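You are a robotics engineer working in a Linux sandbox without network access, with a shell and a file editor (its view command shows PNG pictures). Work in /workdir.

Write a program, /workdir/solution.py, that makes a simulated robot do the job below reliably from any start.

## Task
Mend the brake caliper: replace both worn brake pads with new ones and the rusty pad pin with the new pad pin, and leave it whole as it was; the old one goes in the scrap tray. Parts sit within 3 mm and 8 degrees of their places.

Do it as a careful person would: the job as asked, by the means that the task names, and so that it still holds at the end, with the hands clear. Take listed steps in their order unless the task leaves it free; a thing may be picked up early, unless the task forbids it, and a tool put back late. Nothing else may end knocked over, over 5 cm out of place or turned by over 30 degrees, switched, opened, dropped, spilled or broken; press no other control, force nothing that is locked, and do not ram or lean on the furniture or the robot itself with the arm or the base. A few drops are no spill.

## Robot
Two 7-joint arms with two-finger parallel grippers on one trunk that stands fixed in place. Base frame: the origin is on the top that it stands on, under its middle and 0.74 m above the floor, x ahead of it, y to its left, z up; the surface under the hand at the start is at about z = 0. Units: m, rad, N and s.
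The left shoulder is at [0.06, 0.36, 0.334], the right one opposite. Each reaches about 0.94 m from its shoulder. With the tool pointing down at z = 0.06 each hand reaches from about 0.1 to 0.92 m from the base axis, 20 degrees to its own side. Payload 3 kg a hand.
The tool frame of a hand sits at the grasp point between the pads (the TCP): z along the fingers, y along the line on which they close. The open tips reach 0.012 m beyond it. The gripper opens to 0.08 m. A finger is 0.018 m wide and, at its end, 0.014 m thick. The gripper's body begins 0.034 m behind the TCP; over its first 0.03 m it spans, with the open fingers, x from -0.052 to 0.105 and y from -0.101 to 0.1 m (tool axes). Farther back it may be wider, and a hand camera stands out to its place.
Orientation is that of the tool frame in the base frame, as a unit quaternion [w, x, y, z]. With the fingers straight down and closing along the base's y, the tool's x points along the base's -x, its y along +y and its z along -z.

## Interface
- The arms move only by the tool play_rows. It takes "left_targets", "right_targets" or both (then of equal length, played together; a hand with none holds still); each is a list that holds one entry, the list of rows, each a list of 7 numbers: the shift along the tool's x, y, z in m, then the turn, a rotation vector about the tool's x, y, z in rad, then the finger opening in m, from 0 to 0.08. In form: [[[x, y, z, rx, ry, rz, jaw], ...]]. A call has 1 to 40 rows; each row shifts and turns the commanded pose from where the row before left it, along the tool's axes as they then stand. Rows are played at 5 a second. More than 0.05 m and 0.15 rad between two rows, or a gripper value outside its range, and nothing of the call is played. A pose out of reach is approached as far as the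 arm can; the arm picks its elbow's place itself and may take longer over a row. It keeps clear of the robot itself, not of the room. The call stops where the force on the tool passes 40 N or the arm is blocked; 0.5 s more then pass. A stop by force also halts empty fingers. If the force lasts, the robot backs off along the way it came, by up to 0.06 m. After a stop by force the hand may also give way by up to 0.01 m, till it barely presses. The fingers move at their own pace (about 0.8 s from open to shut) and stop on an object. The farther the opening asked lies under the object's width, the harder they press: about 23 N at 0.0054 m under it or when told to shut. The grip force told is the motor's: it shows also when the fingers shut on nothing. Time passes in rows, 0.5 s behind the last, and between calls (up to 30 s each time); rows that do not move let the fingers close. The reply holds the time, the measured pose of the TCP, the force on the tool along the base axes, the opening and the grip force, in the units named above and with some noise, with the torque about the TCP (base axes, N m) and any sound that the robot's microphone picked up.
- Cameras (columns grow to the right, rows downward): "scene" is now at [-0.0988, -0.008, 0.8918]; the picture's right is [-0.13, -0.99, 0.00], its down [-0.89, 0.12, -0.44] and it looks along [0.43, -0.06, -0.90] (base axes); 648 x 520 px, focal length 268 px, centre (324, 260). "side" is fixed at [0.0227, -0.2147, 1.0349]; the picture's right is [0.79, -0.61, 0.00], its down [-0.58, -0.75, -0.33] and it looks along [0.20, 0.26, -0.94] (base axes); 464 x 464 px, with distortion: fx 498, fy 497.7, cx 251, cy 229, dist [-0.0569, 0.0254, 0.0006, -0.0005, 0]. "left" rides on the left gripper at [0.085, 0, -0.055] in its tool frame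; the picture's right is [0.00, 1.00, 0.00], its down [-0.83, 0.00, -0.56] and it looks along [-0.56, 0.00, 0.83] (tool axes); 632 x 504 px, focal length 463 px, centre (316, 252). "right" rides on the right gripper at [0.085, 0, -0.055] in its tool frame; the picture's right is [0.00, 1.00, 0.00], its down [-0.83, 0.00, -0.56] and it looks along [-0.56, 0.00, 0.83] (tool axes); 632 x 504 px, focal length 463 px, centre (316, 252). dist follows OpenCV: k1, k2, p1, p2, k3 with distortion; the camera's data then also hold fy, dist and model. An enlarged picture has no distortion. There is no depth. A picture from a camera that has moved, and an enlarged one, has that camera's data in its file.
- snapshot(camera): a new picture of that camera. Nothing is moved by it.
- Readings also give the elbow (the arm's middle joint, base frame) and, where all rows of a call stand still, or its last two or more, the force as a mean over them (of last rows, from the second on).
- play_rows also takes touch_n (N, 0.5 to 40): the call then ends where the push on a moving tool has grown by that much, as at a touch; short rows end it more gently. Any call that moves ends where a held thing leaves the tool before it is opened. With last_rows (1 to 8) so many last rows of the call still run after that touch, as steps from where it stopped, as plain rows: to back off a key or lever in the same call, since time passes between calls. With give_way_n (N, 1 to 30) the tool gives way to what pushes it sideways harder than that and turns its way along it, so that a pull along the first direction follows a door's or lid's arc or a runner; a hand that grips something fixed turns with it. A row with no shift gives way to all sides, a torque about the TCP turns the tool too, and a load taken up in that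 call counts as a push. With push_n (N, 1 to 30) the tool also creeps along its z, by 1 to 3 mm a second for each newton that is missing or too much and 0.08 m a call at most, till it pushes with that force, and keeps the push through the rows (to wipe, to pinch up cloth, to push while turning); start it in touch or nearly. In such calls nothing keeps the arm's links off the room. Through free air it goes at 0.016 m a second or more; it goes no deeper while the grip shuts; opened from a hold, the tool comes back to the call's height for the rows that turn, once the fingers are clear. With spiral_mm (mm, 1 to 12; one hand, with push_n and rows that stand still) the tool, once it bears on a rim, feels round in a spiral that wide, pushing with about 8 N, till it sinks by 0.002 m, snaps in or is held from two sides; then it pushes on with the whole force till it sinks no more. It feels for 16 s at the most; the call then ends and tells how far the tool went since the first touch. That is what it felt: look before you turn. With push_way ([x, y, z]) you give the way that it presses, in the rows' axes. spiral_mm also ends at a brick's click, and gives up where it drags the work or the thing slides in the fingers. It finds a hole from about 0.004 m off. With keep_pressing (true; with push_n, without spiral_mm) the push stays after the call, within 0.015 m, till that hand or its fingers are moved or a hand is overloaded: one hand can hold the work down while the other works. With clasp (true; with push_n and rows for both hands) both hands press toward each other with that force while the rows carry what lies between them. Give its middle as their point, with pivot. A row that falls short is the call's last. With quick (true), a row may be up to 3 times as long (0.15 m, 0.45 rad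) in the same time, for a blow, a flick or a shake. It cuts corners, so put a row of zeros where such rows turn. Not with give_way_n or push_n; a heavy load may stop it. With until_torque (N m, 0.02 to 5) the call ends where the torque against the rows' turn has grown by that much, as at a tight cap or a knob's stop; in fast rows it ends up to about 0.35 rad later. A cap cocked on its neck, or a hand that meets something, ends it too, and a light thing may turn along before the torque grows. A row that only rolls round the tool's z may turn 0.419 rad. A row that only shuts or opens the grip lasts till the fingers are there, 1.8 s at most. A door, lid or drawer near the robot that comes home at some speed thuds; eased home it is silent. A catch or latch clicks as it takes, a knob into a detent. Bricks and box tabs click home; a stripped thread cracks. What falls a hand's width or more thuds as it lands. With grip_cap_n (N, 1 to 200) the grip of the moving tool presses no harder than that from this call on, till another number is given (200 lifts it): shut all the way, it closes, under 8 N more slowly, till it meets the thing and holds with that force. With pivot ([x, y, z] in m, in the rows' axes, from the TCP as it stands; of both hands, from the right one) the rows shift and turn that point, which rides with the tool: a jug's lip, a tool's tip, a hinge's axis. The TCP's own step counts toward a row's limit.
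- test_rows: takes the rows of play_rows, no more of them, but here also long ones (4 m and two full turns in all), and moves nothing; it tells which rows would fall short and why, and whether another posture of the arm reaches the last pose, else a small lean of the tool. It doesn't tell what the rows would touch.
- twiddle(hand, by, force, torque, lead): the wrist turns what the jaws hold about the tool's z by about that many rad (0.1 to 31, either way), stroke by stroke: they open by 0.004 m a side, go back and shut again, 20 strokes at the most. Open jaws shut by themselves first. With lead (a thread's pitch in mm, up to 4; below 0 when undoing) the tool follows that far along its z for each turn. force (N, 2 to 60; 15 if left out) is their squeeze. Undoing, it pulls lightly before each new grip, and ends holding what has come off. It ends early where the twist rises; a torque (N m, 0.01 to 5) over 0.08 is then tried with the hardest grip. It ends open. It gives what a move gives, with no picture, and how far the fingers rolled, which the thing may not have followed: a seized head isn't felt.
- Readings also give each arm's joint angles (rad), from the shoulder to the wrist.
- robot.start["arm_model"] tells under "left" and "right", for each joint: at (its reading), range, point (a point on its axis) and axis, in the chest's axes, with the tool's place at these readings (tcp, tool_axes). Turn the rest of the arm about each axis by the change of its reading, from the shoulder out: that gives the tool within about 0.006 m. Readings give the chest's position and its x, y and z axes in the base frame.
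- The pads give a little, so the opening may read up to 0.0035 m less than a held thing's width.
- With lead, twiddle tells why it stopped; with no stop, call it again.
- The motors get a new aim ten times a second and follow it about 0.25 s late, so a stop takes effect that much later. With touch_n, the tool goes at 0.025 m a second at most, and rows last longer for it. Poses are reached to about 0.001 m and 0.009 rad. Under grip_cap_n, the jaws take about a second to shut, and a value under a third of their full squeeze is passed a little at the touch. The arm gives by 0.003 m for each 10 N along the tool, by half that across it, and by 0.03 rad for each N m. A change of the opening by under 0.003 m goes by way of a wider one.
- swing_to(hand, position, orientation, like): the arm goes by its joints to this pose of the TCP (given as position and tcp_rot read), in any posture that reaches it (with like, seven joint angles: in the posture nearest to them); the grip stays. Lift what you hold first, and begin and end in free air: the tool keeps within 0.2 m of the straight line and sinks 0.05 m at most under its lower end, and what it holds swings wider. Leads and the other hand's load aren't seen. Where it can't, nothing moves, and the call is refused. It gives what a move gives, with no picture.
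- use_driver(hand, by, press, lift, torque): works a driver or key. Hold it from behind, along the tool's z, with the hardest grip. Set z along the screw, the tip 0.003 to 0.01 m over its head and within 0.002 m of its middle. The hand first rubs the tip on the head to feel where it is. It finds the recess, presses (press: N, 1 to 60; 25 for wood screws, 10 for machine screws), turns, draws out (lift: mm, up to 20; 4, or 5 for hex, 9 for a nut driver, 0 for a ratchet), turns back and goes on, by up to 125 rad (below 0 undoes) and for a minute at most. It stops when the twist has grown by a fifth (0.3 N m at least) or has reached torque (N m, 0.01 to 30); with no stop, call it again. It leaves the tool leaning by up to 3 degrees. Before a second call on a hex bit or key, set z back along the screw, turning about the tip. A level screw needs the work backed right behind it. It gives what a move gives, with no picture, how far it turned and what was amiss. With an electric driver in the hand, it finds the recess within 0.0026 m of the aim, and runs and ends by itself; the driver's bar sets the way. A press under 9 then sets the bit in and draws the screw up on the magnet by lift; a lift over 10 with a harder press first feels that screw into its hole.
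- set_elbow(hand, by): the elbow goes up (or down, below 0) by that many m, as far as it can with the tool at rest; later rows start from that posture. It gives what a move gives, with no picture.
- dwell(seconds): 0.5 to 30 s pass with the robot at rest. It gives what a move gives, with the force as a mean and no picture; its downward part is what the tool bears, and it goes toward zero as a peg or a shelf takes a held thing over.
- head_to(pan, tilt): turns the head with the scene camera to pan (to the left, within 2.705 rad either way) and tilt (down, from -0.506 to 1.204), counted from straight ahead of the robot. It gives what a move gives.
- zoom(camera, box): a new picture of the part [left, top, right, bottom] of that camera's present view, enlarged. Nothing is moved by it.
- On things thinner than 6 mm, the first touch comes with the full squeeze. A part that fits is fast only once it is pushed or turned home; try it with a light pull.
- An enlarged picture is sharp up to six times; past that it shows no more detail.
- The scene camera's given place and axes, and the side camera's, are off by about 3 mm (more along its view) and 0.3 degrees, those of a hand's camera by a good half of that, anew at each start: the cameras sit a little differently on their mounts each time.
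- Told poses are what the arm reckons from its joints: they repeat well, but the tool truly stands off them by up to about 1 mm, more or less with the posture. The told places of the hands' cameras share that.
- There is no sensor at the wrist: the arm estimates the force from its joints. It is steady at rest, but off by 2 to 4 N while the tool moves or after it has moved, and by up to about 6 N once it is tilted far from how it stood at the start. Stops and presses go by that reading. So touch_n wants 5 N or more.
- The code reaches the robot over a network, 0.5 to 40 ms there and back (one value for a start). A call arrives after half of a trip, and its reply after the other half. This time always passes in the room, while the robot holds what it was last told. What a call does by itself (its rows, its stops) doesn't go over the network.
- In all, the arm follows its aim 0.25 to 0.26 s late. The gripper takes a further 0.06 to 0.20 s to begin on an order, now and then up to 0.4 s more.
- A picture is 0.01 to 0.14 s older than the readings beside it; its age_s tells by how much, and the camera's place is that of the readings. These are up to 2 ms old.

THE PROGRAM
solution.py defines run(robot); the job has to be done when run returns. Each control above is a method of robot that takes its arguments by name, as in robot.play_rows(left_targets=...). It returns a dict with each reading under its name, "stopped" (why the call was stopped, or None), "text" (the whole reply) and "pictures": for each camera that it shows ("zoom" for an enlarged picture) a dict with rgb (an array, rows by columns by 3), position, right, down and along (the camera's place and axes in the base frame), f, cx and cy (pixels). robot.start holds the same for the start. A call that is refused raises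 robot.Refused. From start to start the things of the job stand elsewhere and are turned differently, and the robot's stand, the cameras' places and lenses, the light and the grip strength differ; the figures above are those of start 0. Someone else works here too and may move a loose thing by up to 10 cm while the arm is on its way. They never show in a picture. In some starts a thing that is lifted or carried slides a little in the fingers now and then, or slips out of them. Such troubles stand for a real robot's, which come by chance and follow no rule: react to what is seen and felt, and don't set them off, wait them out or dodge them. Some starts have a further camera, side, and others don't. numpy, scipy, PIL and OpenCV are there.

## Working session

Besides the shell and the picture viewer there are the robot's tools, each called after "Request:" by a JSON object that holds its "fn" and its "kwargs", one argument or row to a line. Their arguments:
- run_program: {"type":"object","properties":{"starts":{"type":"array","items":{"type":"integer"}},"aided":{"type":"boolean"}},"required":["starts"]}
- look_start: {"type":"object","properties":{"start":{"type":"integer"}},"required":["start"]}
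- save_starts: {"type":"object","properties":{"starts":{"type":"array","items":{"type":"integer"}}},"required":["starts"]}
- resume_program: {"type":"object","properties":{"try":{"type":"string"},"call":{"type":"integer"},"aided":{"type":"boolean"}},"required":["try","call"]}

Start 0 reads:
t: 0.0
left_position: [0.5215, 0.0175, 0.436]
left_tcp_rot: [0.002, -0.001, 1.0, -0.001]
left_contact_force: [0.0, 0.0, 0.0]
left_torque: [0.0, 0.0, 0.0]
left_finger_gap: 0.0801
left_grasp_force: 0.1
left_joint angles: [0.506, 0.035, 0.134, 1.759, -0.005, 1.346, 0.644]
left_elbow: [0.136, 0.3049, 0.647]
right_position: [0.4119, -0.3505, 0.4241]
right_tcp_rot: [-0.001, 0.0, 1.0, -0.001]
right_contact_force: [0.0, 0.0, 0.0]
right_torque: [0.0, 0.0, 0.0]
right_finger_gap: 0.0801
right_grasp_force: 0.1
right_joint angles: [0.045, -0.66, -0.014, 2.45, -0.01, 1.353, 0.035]
right_elbow: [-0.0679, -0.367, 0.634]
chest position: [-0.0001, -0.0001, 0.334]
chest axes: [[1.0, 0.0, 0.0], [0.0, 1.0, 0.0], [0.0, 0.0, 1.0]]
head pan, tilt: [-0.131, 1.121]
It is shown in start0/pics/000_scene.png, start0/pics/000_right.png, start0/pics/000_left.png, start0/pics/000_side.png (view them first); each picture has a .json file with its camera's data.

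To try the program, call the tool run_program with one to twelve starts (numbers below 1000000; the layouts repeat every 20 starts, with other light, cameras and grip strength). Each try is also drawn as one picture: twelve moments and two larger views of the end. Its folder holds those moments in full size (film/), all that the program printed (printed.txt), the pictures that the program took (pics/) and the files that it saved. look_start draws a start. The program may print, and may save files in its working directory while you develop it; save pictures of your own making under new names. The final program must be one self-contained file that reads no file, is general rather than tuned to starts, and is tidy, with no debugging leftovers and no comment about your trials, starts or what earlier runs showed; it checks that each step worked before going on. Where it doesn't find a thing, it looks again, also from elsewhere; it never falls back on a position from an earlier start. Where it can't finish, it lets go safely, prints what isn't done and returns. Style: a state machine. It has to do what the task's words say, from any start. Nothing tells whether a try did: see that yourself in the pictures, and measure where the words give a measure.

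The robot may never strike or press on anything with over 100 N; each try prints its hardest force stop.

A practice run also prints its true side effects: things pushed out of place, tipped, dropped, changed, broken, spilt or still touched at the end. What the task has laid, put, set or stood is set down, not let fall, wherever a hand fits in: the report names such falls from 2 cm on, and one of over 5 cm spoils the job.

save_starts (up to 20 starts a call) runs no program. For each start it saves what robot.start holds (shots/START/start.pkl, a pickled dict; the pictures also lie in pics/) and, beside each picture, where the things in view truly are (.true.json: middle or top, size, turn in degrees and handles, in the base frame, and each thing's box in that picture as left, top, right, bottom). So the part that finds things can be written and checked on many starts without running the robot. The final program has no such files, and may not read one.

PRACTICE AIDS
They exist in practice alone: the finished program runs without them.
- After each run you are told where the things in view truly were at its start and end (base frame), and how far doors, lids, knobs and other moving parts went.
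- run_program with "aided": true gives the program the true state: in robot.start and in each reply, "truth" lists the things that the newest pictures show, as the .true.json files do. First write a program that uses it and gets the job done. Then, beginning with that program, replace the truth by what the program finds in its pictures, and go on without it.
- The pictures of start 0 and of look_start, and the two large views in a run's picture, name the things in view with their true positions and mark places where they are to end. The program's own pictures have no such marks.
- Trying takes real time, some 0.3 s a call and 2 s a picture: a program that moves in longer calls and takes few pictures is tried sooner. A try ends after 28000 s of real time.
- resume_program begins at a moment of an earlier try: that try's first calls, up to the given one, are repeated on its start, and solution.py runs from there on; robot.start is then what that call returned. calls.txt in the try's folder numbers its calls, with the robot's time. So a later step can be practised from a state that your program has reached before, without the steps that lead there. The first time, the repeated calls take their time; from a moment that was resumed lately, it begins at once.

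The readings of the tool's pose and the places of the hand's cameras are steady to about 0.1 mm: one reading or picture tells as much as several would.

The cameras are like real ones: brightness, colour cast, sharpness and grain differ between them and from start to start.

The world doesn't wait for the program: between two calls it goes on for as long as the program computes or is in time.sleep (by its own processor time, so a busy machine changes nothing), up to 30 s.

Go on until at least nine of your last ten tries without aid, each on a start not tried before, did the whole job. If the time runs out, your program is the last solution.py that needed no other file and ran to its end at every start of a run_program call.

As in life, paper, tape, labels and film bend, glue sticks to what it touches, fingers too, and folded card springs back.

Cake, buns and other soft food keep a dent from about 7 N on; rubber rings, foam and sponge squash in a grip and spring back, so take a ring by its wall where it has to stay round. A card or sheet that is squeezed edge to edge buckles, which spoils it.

```bash
cd /workdir && ls -laR . | head -60 && cat start0/pics/*.json
```

```text
.:
total 16
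drwxr-xr-x  4 agent agent 4096 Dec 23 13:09 .
drwxr-xr-x 22 root  root  4096 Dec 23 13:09 ..
drwxr-xr-x  2 agent agent 4096 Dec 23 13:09 pics
drwxr-xr-x  3 agent agent 4096 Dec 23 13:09 start0

./pics:
total 8
drwxr-xr-x 2 agent agent 4096 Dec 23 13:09 .
drwxr-xr-x 4 agent agent 4096 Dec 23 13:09 ..

./start0:
total 12
drwxr-xr-x 3 agent agent 4096 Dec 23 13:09 .
drwxr-xr-x 4 agent agent 4096 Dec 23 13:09 ..
drwxr-xr-x 2 agent agent 4096 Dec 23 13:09 pics

./start0/pics:
total 1648
drwxr-xr-x 2 agent agent   4096 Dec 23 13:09 .
drwxr-xr-x 3 agent agent   4096 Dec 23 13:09 ..
-rw-r--r-- 1 agent agent    197 Jan  1  1970 000_left.json
-rw-r--r-- 1 agent agent 311805 Jan  1  1970 000_left.png
-rw-r--r-- 1 agent agent    198 Jan  1  1970 000_right.json
-rw-r--r-- 1 agent agent 449386 Jan  1  1970 000_right.png
-rw-r--r-- 1 agent agent    200 Jan  1  1970 000_scene.json
-rw-r--r-- 1 agent agent 545902 Jan  1  1970 000_scene.png
-rw-r--r-- 1 agent agent    277 Jan  1  1970 000_side.json
-rw-r--r-- 1 agent agent 344921 Jan  1  1970 000_side.png
{"position": [0.4365, 0.0166, 0.4913], "right": [-0.0022, 1.0, -0.0023], "down": [0.8245, 0.0031, 0.5659], "along": [0.5659, -0.0006, -0.8245], "f": 463.4, "cx": 316.0, "cy": 252.0, "age_s": 0.048}{"position": [0.3266, -0.3501, 0.4783], "right": [-0.0014, 1.0, -0.0018], "down": [0.8272, 0.0022, 0.5619], "along": [0.5619, -0.0008, -0.8272], "f": 463.4, "cx": 316.0, "cy": 252.0, "age_s": 0.023}{"position": [-0.0988, -0.008, 0.8918], "right": [-0.1298, -0.9915, 0.0], "down": [-0.8927, 0.1169, -0.4353], "along": [0.4316, -0.0565, -0.9003], "f": 267.8, "cx": 324.0, "cy": 260.0, "age_s": 0.032}{"position": [0.0227, -0.2147, 1.0349], "right": [0.7921, -0.6104, 0.0], "down": [-0.576, -0.7473, -0.3313], "along": [0.2022, 0.2624, -0.9435], "f": 498.0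, "cx": 251.0, "cy": 229.0, "fy": 497.7, "dist": [-0.0569, 0.0254, 0.0006, -0.0005, 0], "model": "radial", "age_s": 0.063}
```

View /workdir/start0/pics/000_scene.png

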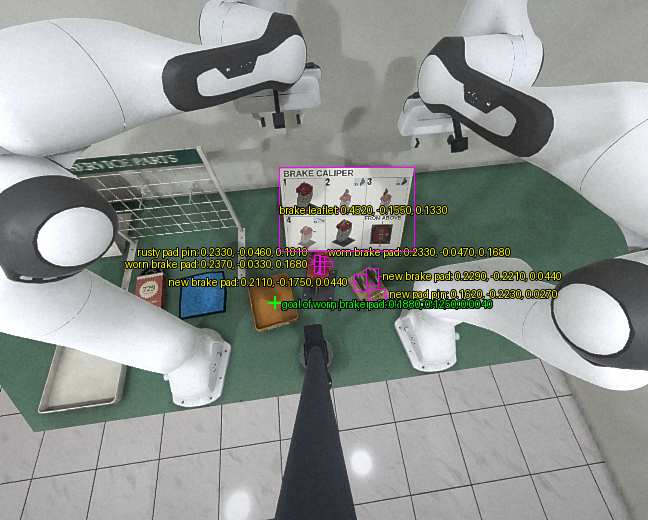

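View /workdir/start0/pics/000_right.png

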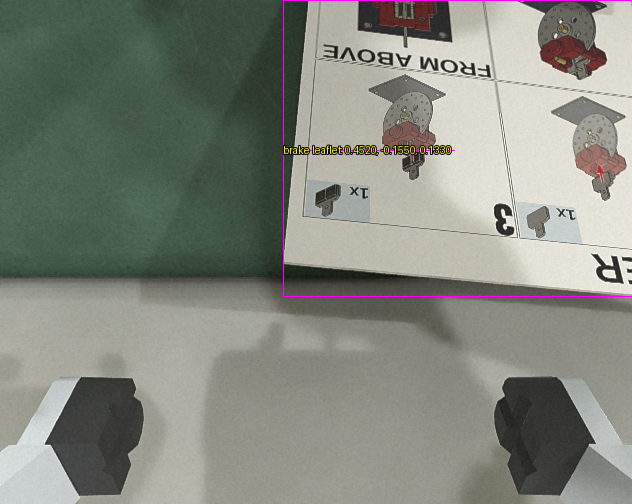

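View /workdir/start0/pics/000_left.png

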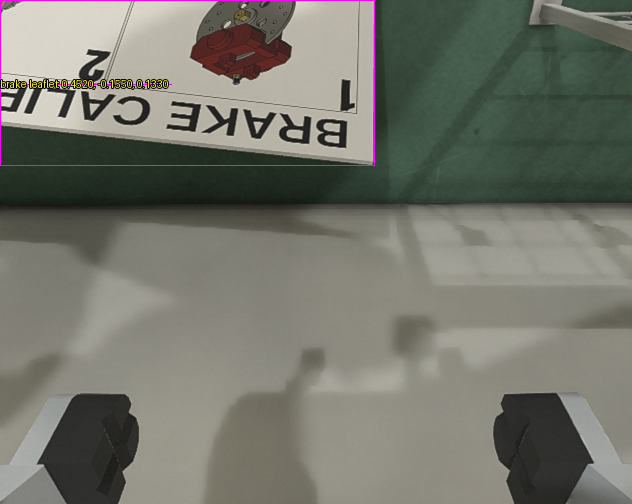

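View /workdir/start0/pics/000_side.png

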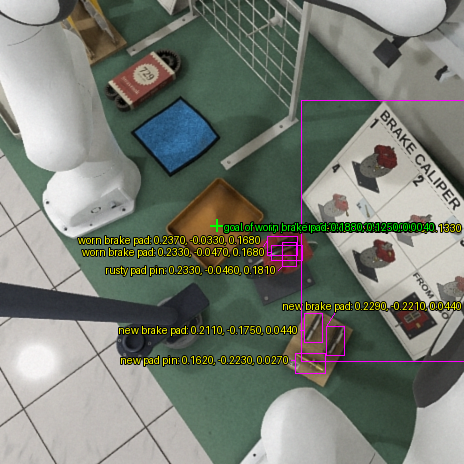

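Request:
{"fn": "save_starts", "kwargs": {
  "starts": [0,1,2,3,4,5,6,7,8,9,10,11,12,13,14,15,16,17,18,19]
}}

```text
shots/0: start.pkl, pics/000_scene.true.json, pics/000_right.true.json, pics/000_left.true.json, pics/000_side.true.json
shots/1: start.pkl, pics/000_scene.true.json, pics/000_right.true.json, pics/000_left.true.json, pics/000_side.true.json
shots/2: start.pkl, pics/000_scene.true.json, pics/000_right.true.json, pics/000_left.true.json, pics/000_side.true.json
shots/3: start.pkl, pics/000_scene.true.json, pics/000_right.true.json, pics/000_left.true.json, pics/000_side.true.json
shots/4: start.pkl, pics/000_scene.true.json, pics/000_right.true.json, pics/000_left.true.json, pics/000_side.true.json
shots/5: start.pkl, pics/000_scene.true.json, pics/000_right.true.json, pics/000_left.true.json, pics/000_side.true.json
shots/6: start.pkl, pics/000_scene.true.json, pics/000_right.true.json, pics/000_left.true.json, pics/000_side.true.json
shots/7: start.pkl, pics/000_scene.true.json, pics/000_right.true.json, pics/000_left.true.json, pics/000_side.true.json
shots/8: start.pkl, pics/000_scene.true.json, pics/000_right.true.json, pics/000_left.true.json, pics/000_side.true.json
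shots/9: start.pkl, pics/000_scene.true.json, pics/000_right.true.json, pics/000_left.true.json, pics/000_side.true.json
shots/10: start.pkl, pics/000_scene.true.json, pics/000_right.true.json, pics/000_left.true.json, pics/000_side.true.json
shots/11: start.pkl, pics/000_scene.true.json, pics/000_right.true.json, pics/000_left.true.json, pics/000_side.true.json
shots/12: start.pkl, pics/000_scene.true.json, pics/000_right.true.json, pics/000_left.true.json, pics/000_side.true.json
shots/13: start.pkl, pics/000_scene.true.json, pics/000_right.true.json, pics/000_left.true.json, pics/000_side.true.json
shots/14: start.pkl, pics/000_scene.true.json, pics/000_right.true.json, pics/000_left.true.json, pics/000_side.true.json
shots/15: start.pkl, pics/000_scene.true.json, pics/000_right.true.json, pics/000_left.true.json, pics/000_side.true.json
shots/16: start.pkl, pics/000_scene.true.json, pics/000_right.true.json, pics/000_left.true.json, pics/000_side.true.json
shots/17: start.pkl, pics/000_scene.true.json, pics/000_right.true.json, pics/000_left.true.json, pics/000_side.true.json
shots/18: start.pkl, pics/000_scene.true.json, pics/000_right.true.json, pics/000_left.true.json, pics/000_side.true.json
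shots/19: start.pkl, pics/000_scene.true.json, pics/000_right.true.json, pics/000_left.true.json, pics/000_side.true.json
```

```bash
cd /workdir && cat > solution.py <<'EOF'
import numpy as np, pickle
def run(robot):
    s = robot.start
    print({k:v for k,v in s.items() if k not in ('pictures',)})
    r = robot.zoom(camera='scene', box=[275,160,420,260])
    print({k:v for k,v in r.items() if k not in ('pictures',)})
    print({k:{a:(b if a!='rgb' else b.shape) for a,b in v.items()} for k,v in r['pictures'].items()})
    r = robot.zoom(camera='scene', box=[275,165,350,225])
    r = robot.zoom(camera='scene', box=[345,165,420,225])
    r = robot.zoom(camera='scene', box=[275,205,350,265])
    r = robot.zoom(camera='scene', box=[345,205,420,265])
    r = robot.zoom(camera='scene', box=[280,240,370,315])
    r = robot.zoom(camera='scene', box=[330,250,410,315])
    r = robot.zoom(camera='side', box=[245,220,335,310])
    r = robot.zoom(camera='side', box=[275,300,365,390])
EOF
nproc; free -g; python3 -c "import cv2,scipy,numpy;print(cv2.__version__,scipy.__version__,numpy.__version__)"; pip list 2>/dev/null | head -50
```

```text
2
               total        used        free      shared  buff/cache   available
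Mem:               3           0           3           0           0           3
Swap:              0           0           0
4.12.0 1.16.1 2.3.5
```

Request:
{"fn": "run_program", "kwargs": {
  "starts": [0],
  "aided": true
}}

```text
start 0: the program ran to its end; ended at 0 s after 9 calls; force stops 0; side effects: none; picture: runs/002_start0/film.png
truly, at the start (base frame, m): new brake pad middle [0.229, -0.221, 0.044], turned -68.0 degrees; new brake pad middle [0.211, -0.175, 0.044], turned -68.0 degrees; new pad pin middle [0.162, -0.223, 0.027], turned 57.0 degrees; worn brake pad middle [0.233, -0.047, 0.168], turned -105.0 degrees; worn brake pad middle [0.237, -0.033, 0.168], turned 75.0 degrees; rusty pad pin middle [0.233, -0.046, 0.181], turned -105.0 degrees; scrap tray top [0.188, 0.125, 0.004], turned -80.0 degrees; brake leaflet middle [0.452, -0.155, 0.133], turned -97.0 degrees
truly, at the end (base frame, m): new brake pad middle [0.229, -0.221, 0.044], turned -68.0 degrees; new brake pad middle [0.211, -0.175, 0.044], turned -68.0 degrees; new pad pin middle [0.162, -0.223, 0.027], turned 57.0 degrees; worn brake pad middle [0.233, -0.047, 0.168], turned -105.0 degrees; worn brake pad middle [0.237, -0.033, 0.168], turned 75.0 degrees; rusty pad pin middle [0.233, -0.046, 0.181], turned -105.0 degrees; scrap tray top [0.188, 0.125, 0.004], turned -80.0 degrees; brake leaflet middle [0.452, -0.155, 0.133], turned -97.0 degrees
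': [False, False, False, False, False, False, False], 'tcp': [0.5215, 0.0176, 0.102], 'tool_axes': [[-1.0, -0.0015, -0.003], [-0.0015, 1.0, -0.0014], [0.003, -0.0014, -1.0]]}, 'right': {'at': [0.04485, -0.65991, -0.01361, 2.44992, -0.00977, 1.35333, 0.0356], 'range': [[-2.86234, 2.86234], [-1.72788, 1.72788], [-2.86234, 2.86234], [0.10472, 3.03687], [-2.86234, 2.86234], [-0.57596, 3.12414], [-3.64774, 2.07694]], 'point': [[0.06, -0.36, 0.0], [0.06, -0.36, 0.0], [-0.1335, -0.3687, 0.2497], [-0.0684, -0.3669, 0.3003], [0.3241, -0.3535, 0.2973], [0.3241, -0.3535, 0.2973], [0.4119, -0.3504, 0.1901]], 'axis': [[0.0, 0.0, 1.0], [-0.0448, 0.999, 0.0], [-0.6124, -0.0275, 0.79], [-0.034, 0.9994, 0.0084], [0.9754, 0.0351, -0.2174], [-0.0362, 0.9993, -0.0011], [-0.0018, -0.0011, -1.0]], 'slides': [False, False, False, False, False, False, False], 'tcp': [0.4117, -0.3505, 0.0901], 'tool_axes': [[-1.0, -0.0005, 0.0018], [-0.0005, 1.0, -0.0011], [-0.0018, -0.0011, -1.0]]}}}
{'stopped': None, 'text': '4.47 times; it has an f, cx and cy of its own', '4.47 times; it has an f, cx and cy of its own': '', 'truth': [{'name': 'new brake pad', 'centre': [0.229, -0.221, 0.044], 'size': [0.009, 0.06, 0.063], 'yaw': -68.0, 'tilt': 0, 'foot_top_z': [0.012, 0.075]}, {'name': 'new brake pad', 'centre': [0.211, -0.175, 0.044], 'size': [0.009, 0.06, 0.063], 'yaw': -68.0, 'tilt': 0, 'foot_top_z': [0.012, 0.075]}, {'name': 'new pad pin', 'centre': [0.162, -0.223, 0.027], 'size': [0.012, 0.012, 0.063], 'yaw': 57.0, 'tilt': 90, 'foot_top_z': [0.021, 0.033]}, {'name': 'worn brake pad', 'centre': [0.233, -0.047, 0.168], 'size': [0.009, 0.06, 0.063], 'yaw': -105.0, 'tilt': 0, 'foot_top_z': [0.136, 0.199]}, {'name': 'worn brake pad', 'centre': [0.237, -0.033, 0.168], 'size': [0.009, 0.06, 0.063], 'yaw': 75.0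, 'tilt': 0, 'foot_top_z': [0.136, 0.199]}, {'name': 'rusty pad pin', 'centre': [0.233, -0.046, 0.181], 'size': [0.012, 0.012, 0.063], 'yaw': -105.0, 'tilt': 90, 'foot_top_z': [0.175, 0.187]}, {'name': 'scrap tray', 'top': [0.188, 0.125, 0.004], 'size': [0.132, 0.162], 'yaw': -80.0}, {'name': 'brake leaflet', 'centre': [0.452, -0.155, 0.133], 'size': [0.42, 0.193, 0.265], 'yaw': -97.0, 'tilt': 0, 'foot_top_z': [0.0, 0.265]}]}
{'zoom': {'position': array([-0.0988, -0.008 ,  0.8918]), 'right': array([-0.1298, -0.9915,  0.    ]), 'down': array([-0.8927,  0.1169, -0.4353]), 'along': array([ 0.4316, -0.0565, -0.9003]), 'f': 1196.7, 'cx': 219.0, 'cy': 483.4, 'age_s': 0.039, 'rgb': (520, 648, 3)}}
```

```bash
cd /workdir && ls -R runs/002_start0; head -c 5000 runs/002_start0/printed.txt; cat runs/002_start0/calls.txt; cat shots/0/pics/000_scene.true.json
```

```text
runs/002_start0:
calls.txt
film
film.png
pics
printed.txt
solution.py

runs/002_start0/film:
00_0s.png
01_0s.png
02_0s.png
03_0s.png
04_0s.png
05_0s.png
06_0s.png
07_0s.png
08_0s.png
09_0s.png
10_0s.png
11_0s.png

runs/002_start0/pics:
000_left.json
000_left.png
000_right.json
000_right.png
000_scene.json
000_scene.png
000_side.json
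000_side.png
001_zoom.json
001_zoom.png
002_zoom.json
002_zoom.png
003_zoom.json
003_zoom.png
004_zoom.json
004_zoom.png
005_zoom.json
005_zoom.png
006_zoom.json
006_zoom.png
007_zoom.json
007_zoom.png
008_zoom.json
008_zoom.png
009_zoom.json
009_zoom.png
{'stopped': None, 'text': 't: 0.0\nleft_position: [0.5215, 0.0175, 0.436]\nleft_tcp_rot: [0.002, -0.001, 1.0, -0.001]\nleft_contact_force: [0.0, 0.0, 0.0]\nleft_torque: [0.0, 0.0, 0.0]\nleft_finger_gap: 0.0801\nleft_grasp_force: 0.1\nleft_joint angles: [0.506, 0.035, 0.134, 1.759, -0.005, 1.346, 0.644]\nleft_elbow: [0.136, 0.3049, 0.647]\nright_position: [0.4119, -0.3505, 0.4241]\nright_tcp_rot: [-0.001, 0.0, 1.0, -0.001]\nright_contact_force: [0.0, 0.0, 0.0]\nright_torque: [0.0, 0.0, 0.0]\nright_finger_gap: 0.0801\nright_grasp_force: 0.1\nright_joint angles: [0.045, -0.66, -0.014, 2.45, -0.01, 1.353, 0.035]\nright_elbow: [-0.0679, -0.367, 0.634]\nchest position: [-0.0001, -0.0001, 0.334]\nchest axes: [[1.0, 0.0, 0.0], [0.0, 1.0, 0.0], [0.0, 0.0, 1.0]]\nhead pan, tilt: [-0.131, 1.121]', 't': 0.0, 'left_position': [0.5215, 0.0175, 0.436], 'left_tcp_rot': [0.002, -0.001, 1.0, -0.001], 'left_contact_force': [0.0, 0.0, 0.0], 'left_torque': [0.0, 0.0, 0.0], 'left_finger_gap': 0.0801, 'left_grasp_force': 0.1, 'left_joint angles': [0.506, 0.035, 0.134, 1.759, -0.005, 1.346, 0.644], 'left_elbow': [0.136, 0.3049, 0.647], 'right_position': [0.4119, -0.3505, 0.4241], 'right_tcp_rot': [-0.001, 0.0, 1.0, -0.001], 'right_contact_force': [0.0, 0.0, 0.0], 'right_torque': [0.0, 0.0, 0.0], 'right_finger_gap': 0.0801, 'right_grasp_force': 0.1, 'right_joint angles': [0.045, -0.66, -0.014, 2.45, -0.01, 1.353, 0.035], 'right_elbow': [-0.0679, -0.367, 0.634], 'chest position': [-0.0001, -0.0001, 0.334], 'chest axes': [[1.0, 0.0, 0.0], [0.0, 1.0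, 0.0], [0.0, 0.0, 1.0]], 'head pan, tilt': [-0.131, 1.121], 'truth': [{'name': 'new brake pad', 'centre': [0.229, -0.221, 0.044], 'size': [0.009, 0.06, 0.063], 'yaw': -68.0, 'tilt': 0, 'foot_top_z': [0.012, 0.075]}, {'name': 'new brake pad', 'centre': [0.211, -0.175, 0.044], 'size': [0.009, 0.06, 0.063], 'yaw': -68.0, 'tilt': 0, 'foot_top_z': [0.012, 0.075]}, {'name': 'new pad pin', 'centre': [0.162, -0.223, 0.027], 'size': [0.012, 0.012, 0.063], 'yaw': 57.0, 'tilt': 90, 'foot_top_z': [0.021, 0.033]}, {'name': 'worn brake pad', 'centre': [0.233, -0.047, 0.168], 'size': [0.009, 0.06, 0.063], 'yaw': -105.0, 'tilt': 0, 'foot_top_z': [0.136, 0.199]}, {'name': 'worn brake pad', 'centre': [0.237, -0.033, 0.168], 'size': [0.009, 0.06, 0.063], 'yaw': 75.0, 'tilt': 0, 'foot_top_z': [0.136, 0.199]}, {'name': 'rusty pad pin', 'centre': [0.233, -0.046, 0.181], 'size': [0.012, 0.012, 0.063], 'yaw': -105.0, 'tilt': 90, 'foot_top_z': [0.175, 0.187]}, {'name': 'scrap tray', 'top': [0.188, 0.125, 0.004], 'size': [0.132, 0.162], 'yaw': -80.0}, {'name': 'brake leaflet', 'centre': [0.452, -0.155, 0.133], 'size': [0.42, 0.193, 0.265], 'yaw': -97.0, 'tilt': 0, 'foot_top_z': [0.0, 0.265]}], 'arm_model': {'left': {'at': [0.5058, 0.03438, 0.13509, 1.75929, -0.00541, 1.34495, 0.64368], 'range': [[-2.86234, 2.86234], [-1.72788, 1.72788], [-2.86234, 2.86234], [0.10472, 3.03687], [-2.86234, 2.86234], [-0.57596, 3.12414], [-3.64774, 2.07694]], 'point': [[0.06, 0.36, 0.0], [0.06, 0.36, 0.0], [0.0695, 0.3547, 0.3158], [0.1356, 0.3054, 0.313], [0.4504, 0.0706, 0.3088], [0.4504, 0.0706, 0.3088], [0.5212, 0.0177, 0.202]], 'axis': [[0.0, 0.0, -1.0], [0.4846, 0.8747, 0.0], [-0.0301, 0.0167, -0.9994], [0.5979, 0.8015, -0.0046], [-0.7812, 0.584, 0.2207], [0.5989, 0.8008, 0.0007], [-0.003, 0.0014, 1.0]], 'slides':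 [False, False, False, False, False, False, False], 'tcp': [0.5215, 0.0176, 0.102], 'tool_axes': [[-1.0, -0.0015, -0.003], [-0.0015, 1.0, -0.0014], [0.003, -0.0014, -1.0]]}, 'right': {'at': [0.04485, -0.65991, -0.01361, 2.44992, -0.00977, 1.35333, 0.0356], 'range': [[-2.86234, 2.86234], [-1.72788, 1.72788], [-2.86234, 2.86234], [0.10472, 3.03687], [-2.86234, 2.86234], [-0.57596, 3.12414], [-3.64774, 2.07694]], 'point': [[0.06, -0.36, 0.0], [0.06, -0.36, 0.0], [-0.1335, -0.3687, 0.2497], [-0.0684, -0.3669, 0.3003], [0.3241, -0.3535, 0.2973], [0.3241, -0.3535, 0.2973], [0.4119, -0.3504, 0.1901]], 'axis': [[0.0, 0.0, 1.0], [-0.0448, 0.999, 0.0], [-0.6124, -0.0275, 0.79], [-0.034, 0.9994, 0.0084], [0.9754, 0.0351, -0.2174], [-0.0362, 0.9993, -0.0011], [-0.0018, -0.0011, -1.0]], 'slides': [False, False, False, False, False, False, False], 'tcp': [0.4117, -0.3505, 0.0901], 'tool_axes': [[-1.0, -0.0005, 0.0018], [-0.0005, 1.0, -0.0011], [-0.0018, -0.0011, -1.0]]}}}
{'stopped': None, 'text': '4.47 times; it has an f, cx and cy of its own', '4.47 times; it has an f, cx and cy of its own': '', 'truth': [{'name': 'new brake pad', 'centre': [0.229, -0.221, 0.044], 'size': [0.009, 0.06, 0.063], 'yaw': -68.0, 'tilt': 0, 'foot_top_z': [0.012, 0.075]}, {'name': 'new brake pad', 'centre': [0.211, -0.175, 0.044], 'size': [0.009, 0.06, 0.063], 'yaw': -68.0, 'tilt': 0, 'foot_top_z': [0.012, 0.075]}, {'name': 'new pad pin', 'centre': [0.162, -0.223, 0.027], 'size': [0.012, 0.012, 0.063], 'yaw': 57.0, 'tilt': 90, 'foot_top_z': [0.021, 0.033]}, {'name': 'worn brake pad', 'centre': [0.233, -0.047, 0.168], 'size': [0.009, 0.06, 0.063], 'yaw': -1 0.0 s zoom
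2 0.1 s zoom
3 0.1 s zoom
4 0.1 s zoom
5 0.1 s zoom
6 0.1 s zoom
7 0.2 s zoom
8 0.2 s zoom
9 0.2 s zoom
{"time_s": 0.0, "things": [{"name": "new brake pad", "centre": [0.229, -0.221, 0.044], "size": [0.009, 0.06, 0.063], "yaw": -68.0, "tilt": 0, "foot_top_z": [0.012, 0.075], "box": [366, 268, 378, 285]}, {"name": "new brake pad", "centre": [0.211, -0.175, 0.044], "size": [0.009, 0.06, 0.063], "yaw": -68.0, "tilt": 0, "foot_top_z": [0.012, 0.075], "box": [354, 274, 366, 291]}, {"name": "new pad pin", "centre": [0.162, -0.223, 0.027], "size": [0.012, 0.012, 0.063], "yaw": 57.0, "tilt": 90, "foot_top_z": [0.021, 0.033], "box": [368, 289, 385, 300]}, {"name": "worn brake pad", "centre": [0.233, -0.047, 0.168], "size": [0.009, 0.06, 0.063], "yaw": -105.0, "tilt": 0, "foot_top_z": [0.136, 0.199], "box": [319, 256, 324, 274]}, {"name": "worn brake pad", "centre": [0.237, -0.033, 0.168], "size": [0.009, 0.06, 0.063], "yaw": 75.0, "tilt": 0, "foot_top_z": [0.136, 0.199], "box": [314, 255, 320, 273]}, {"name": "rusty pad pin", "centre": [0.233, -0.046, 0.181], "size": [0.012, 0.012, 0.063], "yaw": -105.0, "tilt": 90, "foot_top_z": [0.175, 0.187], "box": [314, 261, 332, 266]}, {"name": "scrap tray", "top": [0.188, 0.125, 0.004], "size": [0.132, 0.162], "yaw": -80.0}, {"name": "brake leaflet", "centre": [0.452, -0.155, 0.133], "size": [0.42, 0.193, 0.265], "yaw": -97.0, "tilt": 0, "foot_top_z": [0.0, 0.265], "box": [279, 167, 414, 251]}]}
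```

View /workdir/runs/002_start0/pics/001_zoom.png

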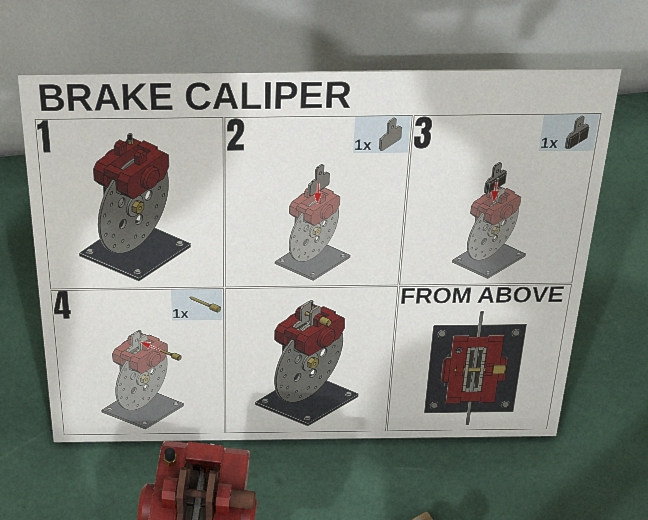

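```bash
cd /workdir && mkdir -p tools tmp && cat > tools/mont.py <<'EOF'
import sys, cv2, numpy as np
def mont(ims, cols, out, scale=1.0):
    ims=[cv2.imread(i) if isinstance(i,str) else i for i in ims]
    h=max(i.shape[0] for i in ims); w=max(i.shape[1] for i in ims)
    rows=(len(ims)+cols-1)//cols
    M=np.zeros((rows*h,cols*w,3),np.uint8)
    for k,i in enumerate(ims):
        r,c=divmod(k,cols); M[r*h:r*h+i.shape[0],c*w:c*w+i.shape[1]]=i
    if scale!=1: M=cv2.resize(M,None,fx=scale,fy=scale,interpolation=cv2.INTER_AREA if scale<1 else cv2.INTER_CUBIC)
    cv2.imwrite(out,M)
if __name__=='__main__':
    mont(sys.argv[4:],int(sys.argv[2]),sys.argv[1],float(sys.argv[3]))
EOF
python3 tools/mont.py tmp/m.png 2 1 runs/002_start0/pics/00[6-9]_zoom.png
python3 - <<'EOF'
import json,pickle
for s in range(20):
    d=pickle.load(open(f'/workdir/shots/{s}/start.pkl','rb'))
    t=json.load(open(f'/workdir/shots/{s}/pics/000_scene.true.json'))['things']
    print(s, d['left_position'], d['right_position'], d['chest position'], d['head pan, tilt'], list(d['pictures']), d['pictures']['scene']['f'], d['pictures']['left']['f'],d['pictures']['right']['f'])
    print('   ', ' | '.join(f"{x['name'].replace('brake ','').replace('pad pin','pin')} {x.get('centre',x.get('top'))} {x['yaw']:.0f}" for x in t), [x['size'] for x in t if x['name'] in('scrap tray','new pad pin')], t[0]['size'])
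EOF
```

```text
0 [0.5215, 0.0175, 0.436] [0.4119, -0.3505, 0.4241] [-0.0001, -0.0001, 0.334] [-0.131, 1.121] ['scene', 'right', 'left', 'side'] 267.8 463.4 463.4
    new pad [0.229, -0.221, 0.044] -68 | new pad [0.211, -0.175, 0.044] -68 | new pin [0.162, -0.223, 0.027] 57 | worn pad [0.233, -0.047, 0.168] -105 | worn pad [0.237, -0.033, 0.168] 75 | rusty pin [0.233, -0.046, 0.181] -105 | scrap tray [0.188, 0.125, 0.004] -80 | leaflet [0.452, -0.155, 0.133] -97 [[0.012, 0.012, 0.063], [0.132, 0.162]] [0.009, 0.06, 0.063]Traceback (most recent call last):
  File "<stdin>", line 5, in <module>
KeyError: 'head pan, tilt'
```

View /workdir/tmp/m.png

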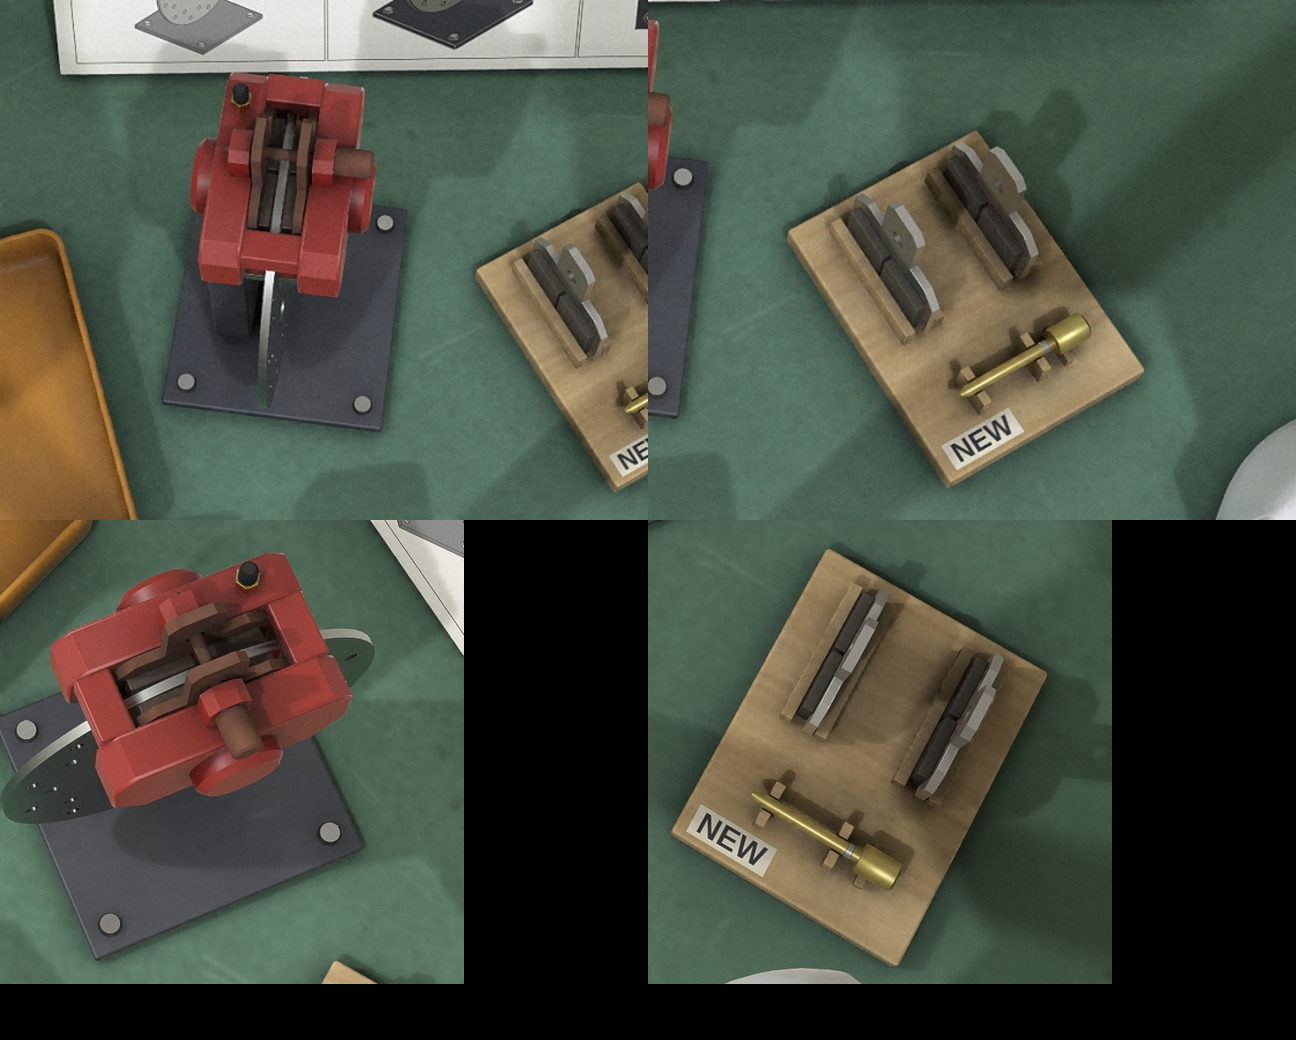

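```bash
cd /workdir && python3 - <<'EOF'
import json,pickle
for s in range(20):
    d=pickle.load(open(f'/workdir/shots/{s}/start.pkl','rb'))
    t=json.load(open(f'/workdir/shots/{s}/pics/000_scene.true.json'))['things']
    sc=d['pictures']['scene']
    print(s, d['left_position'], d['right_position'], d['chest position'], [(k,v) for k,v in d.items() if 'head' in k], list(d['pictures']), sc['f'], sc['position'], sc['rgb'].shape, d['pictures']['left']['f'],d['pictures']['right']['f'])
    print('   ', ' | '.join(f"{x['name'].replace('brake ','').replace('pad pin','pin')} {x.get('centre',x.get('top'))} {x['yaw']:.0f}" for x in t), [x['size'] for x in t if x['name'] in('scrap tray','new pad pin')], t[0]['size'])
EOF
python3 tools/mont.py tmp/m.png 3 1 shots/{1,2,3,4,5,6}/pics/000_scene.png
python3 tools/mont.py tmp/m2.png 2 1 runs/002_start0/pics/00[2-5]_zoom.png
```

```text
0 [0.5215, 0.0175, 0.436] [0.4119, -0.3505, 0.4241] [-0.0001, -0.0001, 0.334] [('head pan, tilt', [-0.131, 1.121])] ['scene', 'right', 'left', 'side'] 267.8 [-0.0988 -0.008   0.8918] (520, 648, 3) 463.4 463.4
    new pad [0.229, -0.221, 0.044] -68 | new pad [0.211, -0.175, 0.044] -68 | new pin [0.162, -0.223, 0.027] 57 | worn pad [0.233, -0.047, 0.168] -105 | worn pad [0.237, -0.033, 0.168] 75 | rusty pin [0.233, -0.046, 0.181] -105 | scrap tray [0.188, 0.125, 0.004] -80 | leaflet [0.452, -0.155, 0.133] -97 [[0.012, 0.012, 0.063], [0.132, 0.162]] [0.009, 0.06, 0.063]
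1 [0.5331, -0.0273, 0.3766] [0.3883, -0.4191, 0.436] [-0.0, 0.0, 0.3341] [] ['scene', 'right', 'left', 'side'] 548.8 [0.2451 0.6986 0.41  ] (520, 648, 3) 463.4 463.4
    new pad [0.185, -0.202, 0.044] -71 | new pad [0.169, -0.154, 0.044] -71 | new pin [0.118, -0.199, 0.027] 54 | worn pad [0.283, -0.097, 0.168] -105 | worn pad [0.287, -0.083, 0.168] 75 | rusty pin [0.283, -0.096, 0.181] -105 | scrap tray [0.319, 0.064, 0.004] -88 | leaflet [0.566, -0.204, 0.133] -102 | scrap tray [0.319, 0.064, 0.015] -88 [[0.012, 0.012, 0.063], [0.132, 0.162], [0.14, 0.17, 0.03]] [0.009, 0.06, 0.063]
2 [0.6354, 0.1397, 0.376] [0.5977, -0.303, 0.4523] [-0.0, 0.0, 0.3339] [] ['scene', 'right', 'left', 'side'] 669.7 [ 0.148  -0.8728  0.4878] (520, 648, 3) 463.4 463.4
    new pad [0.261, -0.184, 0.044] -110 | new pad [0.278, -0.137, 0.044] -110 | new pin [0.21, -0.14, 0.027] 15 | worn pad [0.283, 0.003, 0.168] -105 | worn pad [0.287, 0.017, 0.168] 75 | rusty pin [0.283, 0.004, 0.181] -105 | scrap tray [0.242, 0.179, 0.004] -96 | leaflet [0.49, -0.024, 0.133] -85 [[0.012, 0.012, 0.063], [0.132, 0.162]] [0.009, 0.06, 0.063]
3 [0.4008, 0.2735, 0.3952] [0.6134, -0.2191, 0.474] [0.0001, -0.0, 0.3341] [('head pan, tilt', [0.007, 1.203])] ['scene', 'right', 'left', 'side'] 280.3 [-1.043e-01  5.000e-04  8.870e-01] (520, 648, 3) 463.4 463.4
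    new pad [0.19, -0.114, 0.044] -105 | new pad [0.203, -0.066, 0.044] -105 | new pin [0.136, -0.075, 0.027] 25 | worn pad [0.233, 0.053, 0.168] -105 | worn pad [0.237, 0.067, 0.168] 75 | rusty pin [0.233, 0.054, 0.181] -105 | scrap tray [0.225, 0.222, 0.004] -102 | leaflet [0.483, -0.004, 0.133] -87 | scrap tray [0.225, 0.222, 0.015] -102 [[0.012, 0.012, 0.063], [0.132, 0.162], [0.14, 0.17, 0.03]] [0.009, 0.06, 0.063]
4 [0.4849, 0.0134, 0.449] [0.4722, -0.3773, 0.445] [-0.0, -0.0, 0.334] [] ['scene', 'right', 'left', 'side'] 688.9 [-0.0175 -0.7671  0.7328] (520, 648, 3) 463.4 463.4
    new pad [0.269, -0.255, 0.044] -124 | new pad [0.297, -0.213, 0.044] -124 | new pin [0.23, -0.2, 0.027] 1 | worn pad [0.283, -0.047, 0.168] -105 | worn pad [0.287, -0.033, 0.168] 75 | rusty pin [0.283, -0.046, 0.181] -105 | scrap tray [0.234, 0.148, 0.004] -74 | leaflet [0.496, -0.126, 0.133] -92 [[0.012, 0.012, 0.063], [0.132, 0.162]] [0.009, 0.06, 0.063]
5 [0.5945, 0.2089, 0.4144] [0.4619, -0.3144, 0.4404] [-0.0001, 0.0002, 0.334] [] ['scene', 'right', 'left', 'side'] 693.0 [ 0.0127 -0.7983  0.5873] (520, 648, 3) 463.4 463.4
    new pad [0.351, -0.189, 0.044] -100 | new pad [0.359, -0.14, 0.044] -100 | new pin [0.293, -0.155, 0.027] 26 | worn pad [0.233, 0.003, 0.168] -105 | worn pad [0.237, 0.017, 0.168] 75 | rusty pin [0.233, 0.004, 0.181] -105 | scrap tray [0.296, 0.157, 0.004] -101 | leaflet [0.565, -0.014, 0.133] -85 [[0.012, 0.012, 0.063], [0.132, 0.162]] [0.009, 0.06, 0.063]
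6 [0.4848, 0.0108, 0.4529] [0.4207, -0.4392, 0.4091] [0.0001, 0.0001, 0.334] [] ['scene', 'right', 'left', 'side'] 662.7 [ 0.5378 -0.9078  0.5291] (520, 648, 3) 463.4 463.4
    new pad [0.339, -0.261, 0.044] -78 | new pad [0.329, -0.212, 0.044] -78 | new pin [0.273, -0.252, 0.027] 49 | worn pad [0.283, -0.097, 0.168] -105 | worn pad [0.287, -0.083, 0.168] 75 | rusty pin [0.283, -0.096, 0.181] -105 | scrap tray [0.311, 0.089, 0.004] -109 | leaflet [0.564, -0.166, 0.133] -89 [[0.012, 0.012, 0.063], [0.132, 0.162]] [0.009, 0.06, 0.063]
7 [0.4832, -0.0468, 0.4192] [0.3205, -0.4094, 0.4253] [0.0001, -0.0, 0.334] [] ['scene', 'right', 'left', 'side'] 626.6 [ 0.4272 -0.8857  0.5648] (520, 648, 3) 463.4 463.4
    new pad [0.355, -0.262, 0.044] -64 | new pad [0.333, -0.217, 0.044] -64 | new pin [0.288, -0.268, 0.027] 63 | worn pad [0.283, -0.097, 0.168] -105 | worn pad [0.287, -0.083, 0.168] 75 | rusty pin [0.283, -0.096, 0.181] -105 | scrap tray [0.277, 0.069, 0.004] -89 | leaflet [0.59, -0.185, 0.133] -90 | pad holder [0.321, -0.25, 0.014] -64 [[0.012, 0.012, 0.063], [0.132, 0.162]] [0.009, 0.06, 0.063]
8 [0.4637, 0.2944, 0.4402] [0.6238, -0.2538, 0.4632] [-0.0, -0.0001, 0.3341] [] ['scene', 'right', 'left', 'side'] 705.6 [ 0.1997 -0.8427  0.5568] (520, 648, 3) 463.4 463.4
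    new pad [0.229, -0.105, 0.044] -109 | new pad [0.245, -0.058, 0.044] -109 | new pin [0.177, -0.063, 0.027] 21 | worn pad [0.283, 0.053, 0.168] -105 | worn pad [0.287, 0.067, 0.168] 75 | rusty pin [0.283, 0.054, 0.181] -105 | scrap tray [0.359, 0.227, 0.004] -99 | leaflet [0.598, -0.023, 0.133] -81 [[0.012, 0.012, 0.063], [0.132, 0.162]] [0.009, 0.06, 0.063]
9 [0.4889, 0.2929, 0.392] [0.6424, -0.2084, 0.4068] [0.0001, -0.0001, 0.3339] [] ['scene', 'right', 'left', 'side'] 654.8 [ 0.3017 -0.8617  0.3979] (520, 648, 3) 463.4 463.4
    new pad [0.215, -0.123, 0.044] -105 | new pad [0.228, -0.075, 0.044] -105 | new pin [0.16, -0.084, 0.027] 26 | worn pad [0.283, 0.053, 0.168] -105 | worn pad [0.287, 0.067, 0.168] 75 | rusty pin [0.283, 0.054, 0.181] -105 | scrap tray [0.166, 0.194, 0.004] -72 | leaflet [0.531, -0.029, 0.133] -103 [[0.012, 0.012, 0.063], [0.132, 0.162]] [0.009, 0.06, 0.063]
10 [0.4073, 0.0522, 0.4505] [0.4466, -0.4243, 0.3749] [0.0, -0.0, 0.334] [] ['scene', 'right', 'left', 'side'] 631.8 [-0.0451 -0.8892  0.4434] (520, 648, 3) 463.4 463.4
    new pad [0.312, -0.253, 0.044] -111 | new pad [0.329, -0.207, 0.044] -111 | new pin [0.261, -0.209, 0.027] 15 | worn pad [0.283, -0.047, 0.168] -105 | worn pad [0.287, -0.033, 0.168] 75 | rusty pin [0.283, -0.046, 0.181] -105 | scrap tray [0.237, 0.166, 0.004] -114 | pad holder [0.297, -0.221, 0.014] -111 | leaflet [0.599, -0.121, 0.133] -87 [[0.012, 0.012, 0.063], [0.132, 0.162]] [0.009, 0.06, 0.063]
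11 [0.5659, 0.3227, 0.4195] [0.4807, -0.0661, 0.4004] [-0.0, 0.0, 0.3339] [] ['scene', 'right', 'left', 'side'] 714.3 [-0.6018 -0.747   0.6629] (520, 648, 3) 463.4 463.4
    new pad [0.168, -0.064, 0.044] -105 | new pad [0.181, -0.016, 0.044] -105 | new pin [0.114, -0.026, 0.027] 21 | worn pad [0.283, 0.053, 0.168] -105 | worn pad [0.287, 0.067, 0.168] 75 | rusty pin [0.283, 0.054, 0.181] -105 | scrap tray [0.192, 0.198, 0.004] -70 | leaflet [0.481, -0.048, 0.133] -96 [[0.012, 0.012, 0.063], [0.132, 0.162]] [0.009, 0.06, 0.063]
12 [0.4808, 0.261, 0.4215] [0.5337, -0.2311, 0.3995] [0.0001, -0.0001, 0.334] [] ['scene', 'right', 'left', 'side'] 636.3 [ 0.1016 -0.7818  0.4505] (520, 648, 3) 463.4 463.4
    new pad [0.255, -0.153, 0.044] -124 | new pad [0.283, -0.112, 0.044] -124 | new pin [0.216, -0.098, 0.027] 1 | worn pad [0.283, 0.053, 0.168] -105 | worn pad [0.287, 0.067, 0.168] 75 | rusty pin [0.283, 0.054, 0.181] -105 | scrap tray [0.24, 0.222, 0.004] -69 | leaflet [0.501, 0.05, 0.133] -84 [[0.012, 0.012, 0.063], [0.132, 0.162]] [0.009, 0.06, 0.063]
13 [0.4818, 0.0574, 0.4423] [0.4128, -0.3495, 0.4114] [-0.0001, 0.0, 0.334] [] ['scene', 'right', 'left', 'side'] 714.3 [ 0.384  -0.8736  0.4725] (520, 648, 3) 463.4 463.4
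    new pad [0.348, -0.205, 0.044] -68 | new pad [0.329, -0.159, 0.044] -68 | new pin [0.281, -0.206, 0.027] 59 | worn pad [0.283, -0.047, 0.168] -105 | worn pad [0.287, -0.033, 0.168] 75 | rusty pin [0.283, -0.046, 0.181] -105 | scrap tray [0.295, 0.118, 0.004] -86 | leaflet [0.555, -0.061, 0.133] -97 | pad holder [0.315, -0.191, 0.014] -68 [[0.012, 0.012, 0.063], [0.132, 0.162]] [0.009, 0.06, 0.063]
14 [0.5242, 0.3666, 0.4406] [0.6064, -0.1151, 0.4736] [0.0, 0.0001, 0.334] [] ['scene', 'right', 'left', 'side'] 667.6 [ 0.1253 -0.7741  0.4058] (520, 648, 3) 463.4 463.4
    new pad [0.173, -0.075, 0.044] -113 | new pad [0.193, -0.029, 0.044] -113 | new pin [0.124, -0.029, 0.027] 18 | worn pad [0.233, 0.103, 0.168] -105 | worn pad [0.237, 0.117, 0.168] 75 | rusty pin [0.233, 0.104, 0.181] -105 | scrap tray [0.31, 0.263, 0.004] -94 | leaflet [0.541, 0.064, 0.133] -83 [[0.012, 0.012, 0.063], [0.132, 0.162]] [0.009, 0.06, 0.063]
15 [0.5773, 0.125, 0.4067] [0.5188, -0.2403, 0.4025] [-0.0, 0.0002, 0.334] [] ['scene', 'right', 'left', 'side'] 714.3 [ 0.2666 -1.1184  0.6012] (520, 648, 3) 463.4 463.4
    new pad [0.209, -0.15, 0.044] -97 | new pad [0.215, -0.101, 0.044] -97 | new pin [0.15, -0.119, 0.027] 33 | worn pad [0.233, 0.003, 0.168] -105 | worn pad [0.237, 0.017, 0.168] 75 | rusty pin [0.233, 0.004, 0.181] -105 | scrap tray [0.207, 0.195, 0.004] -58 | leaflet [0.516, 0.008, 0.133] -91 [[0.012, 0.012, 0.063], [0.132, 0.162]] [0.009, 0.06, 0.063]
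16 [0.6018, 0.1213, 0.426] [0.4904, -0.4398, 0.4651] [-0.0, -0.0001, 0.3339] [] ['scene', 'right', 'left', 'side'] 588.2 [-0.0159 -0.8973  0.517 ] (520, 648, 3) 463.4 463.4
    new pad [0.379, -0.218, 0.044] -89 | new pad [0.378, -0.168, 0.044] -89 | new pin [0.316, -0.195, 0.027] 36 | worn pad [0.283, -0.047, 0.168] -105 | worn pad [0.287, -0.033, 0.168] 75 | rusty pin [0.283, -0.046, 0.181] -105 | scrap tray [0.237, 0.163, 0.004] -64 | leaflet [0.596, -0.07, 0.133] -85 [[0.012, 0.012, 0.063], [0.132, 0.162]] [0.009, 0.06, 0.063]
17 [0.6207, 0.2401, 0.4134] [0.5488, -0.2867, 0.4294] [-0.0001, -0.0001, 0.3341] [] ['scene', 'right', 'left', 'side'] 648.0 [ 0.4789 -0.8482  0.4412] (520, 648, 3) 463.4 463.4
    new pad [0.191, -0.144, 0.044] -100 | new pad [0.2, -0.095, 0.044] -100 | new pin [0.133, -0.11, 0.027] 30 | worn pad [0.233, 0.003, 0.168] -105 | worn pad [0.237, 0.017, 0.168] 75 | rusty pin [0.233, 0.004, 0.181] -105 | scrap tray [0.197, 0.201, 0.004] -66 | leaflet [0.53, -0.047, 0.133] -89 [[0.012, 0.012, 0.063], [0.132, 0.162]] [0.009, 0.06, 0.063]
18 [0.5739, 0.1559, 0.4387] [0.476, -0.279, 0.3792] [-0.0002, 0.0001, 0.3341] [('head pan, tilt', [0.058, 1.075])] ['scene', 'right', 'left', 'side'] 281.7 [-0.0953  0.0037  0.8947] (520, 648, 3) 463.4 463.4
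    new pad [0.269, -0.214, 0.044] -112 | new pad [0.288, -0.168, 0.044] -112 | new pin [0.219, -0.169, 0.027] 13 | worn pad [0.233, 0.003, 0.168] -105 | worn pad [0.237, 0.017, 0.168] 75 | rusty pin [0.233, 0.004, 0.181] -105 | scrap tray [0.166, 0.183, 0.004] -90 | leaflet [0.497, -0.055, 0.133] -87 | pad holder [0.255, -0.182, 0.014] -112 [[0.012, 0.012, 0.063], [0.132, 0.162]] [0.009, 0.06, 0.063]
19 [0.4584, 0.291, 0.4413] [0.5541, -0.1287, 0.4265] [0.0002, -0.0001, 0.3339] [] ['scene', 'right', 'left', 'side'] 614.5 [ 0.0827 -0.6718  0.5078] (520, 648, 3) 463.4 463.4
    new pad [0.377, -0.101, 0.044] -86 | new pad [0.374, -0.051, 0.044] -86 | new pin [0.313, -0.081, 0.027] 43 | worn pad [0.283, 0.053, 0.168] -105 | worn pad [0.287, 0.067, 0.168] 75 | rusty pin [0.283, 0.054, 0.181] -105 | scrap tray [0.308, 0.222, 0.004] -112 | leaflet [0.607, 0.023, 0.133] -94 [[0.012, 0.012, 0.063], [0.132, 0.162]] [0.009, 0.06, 0.063]
```

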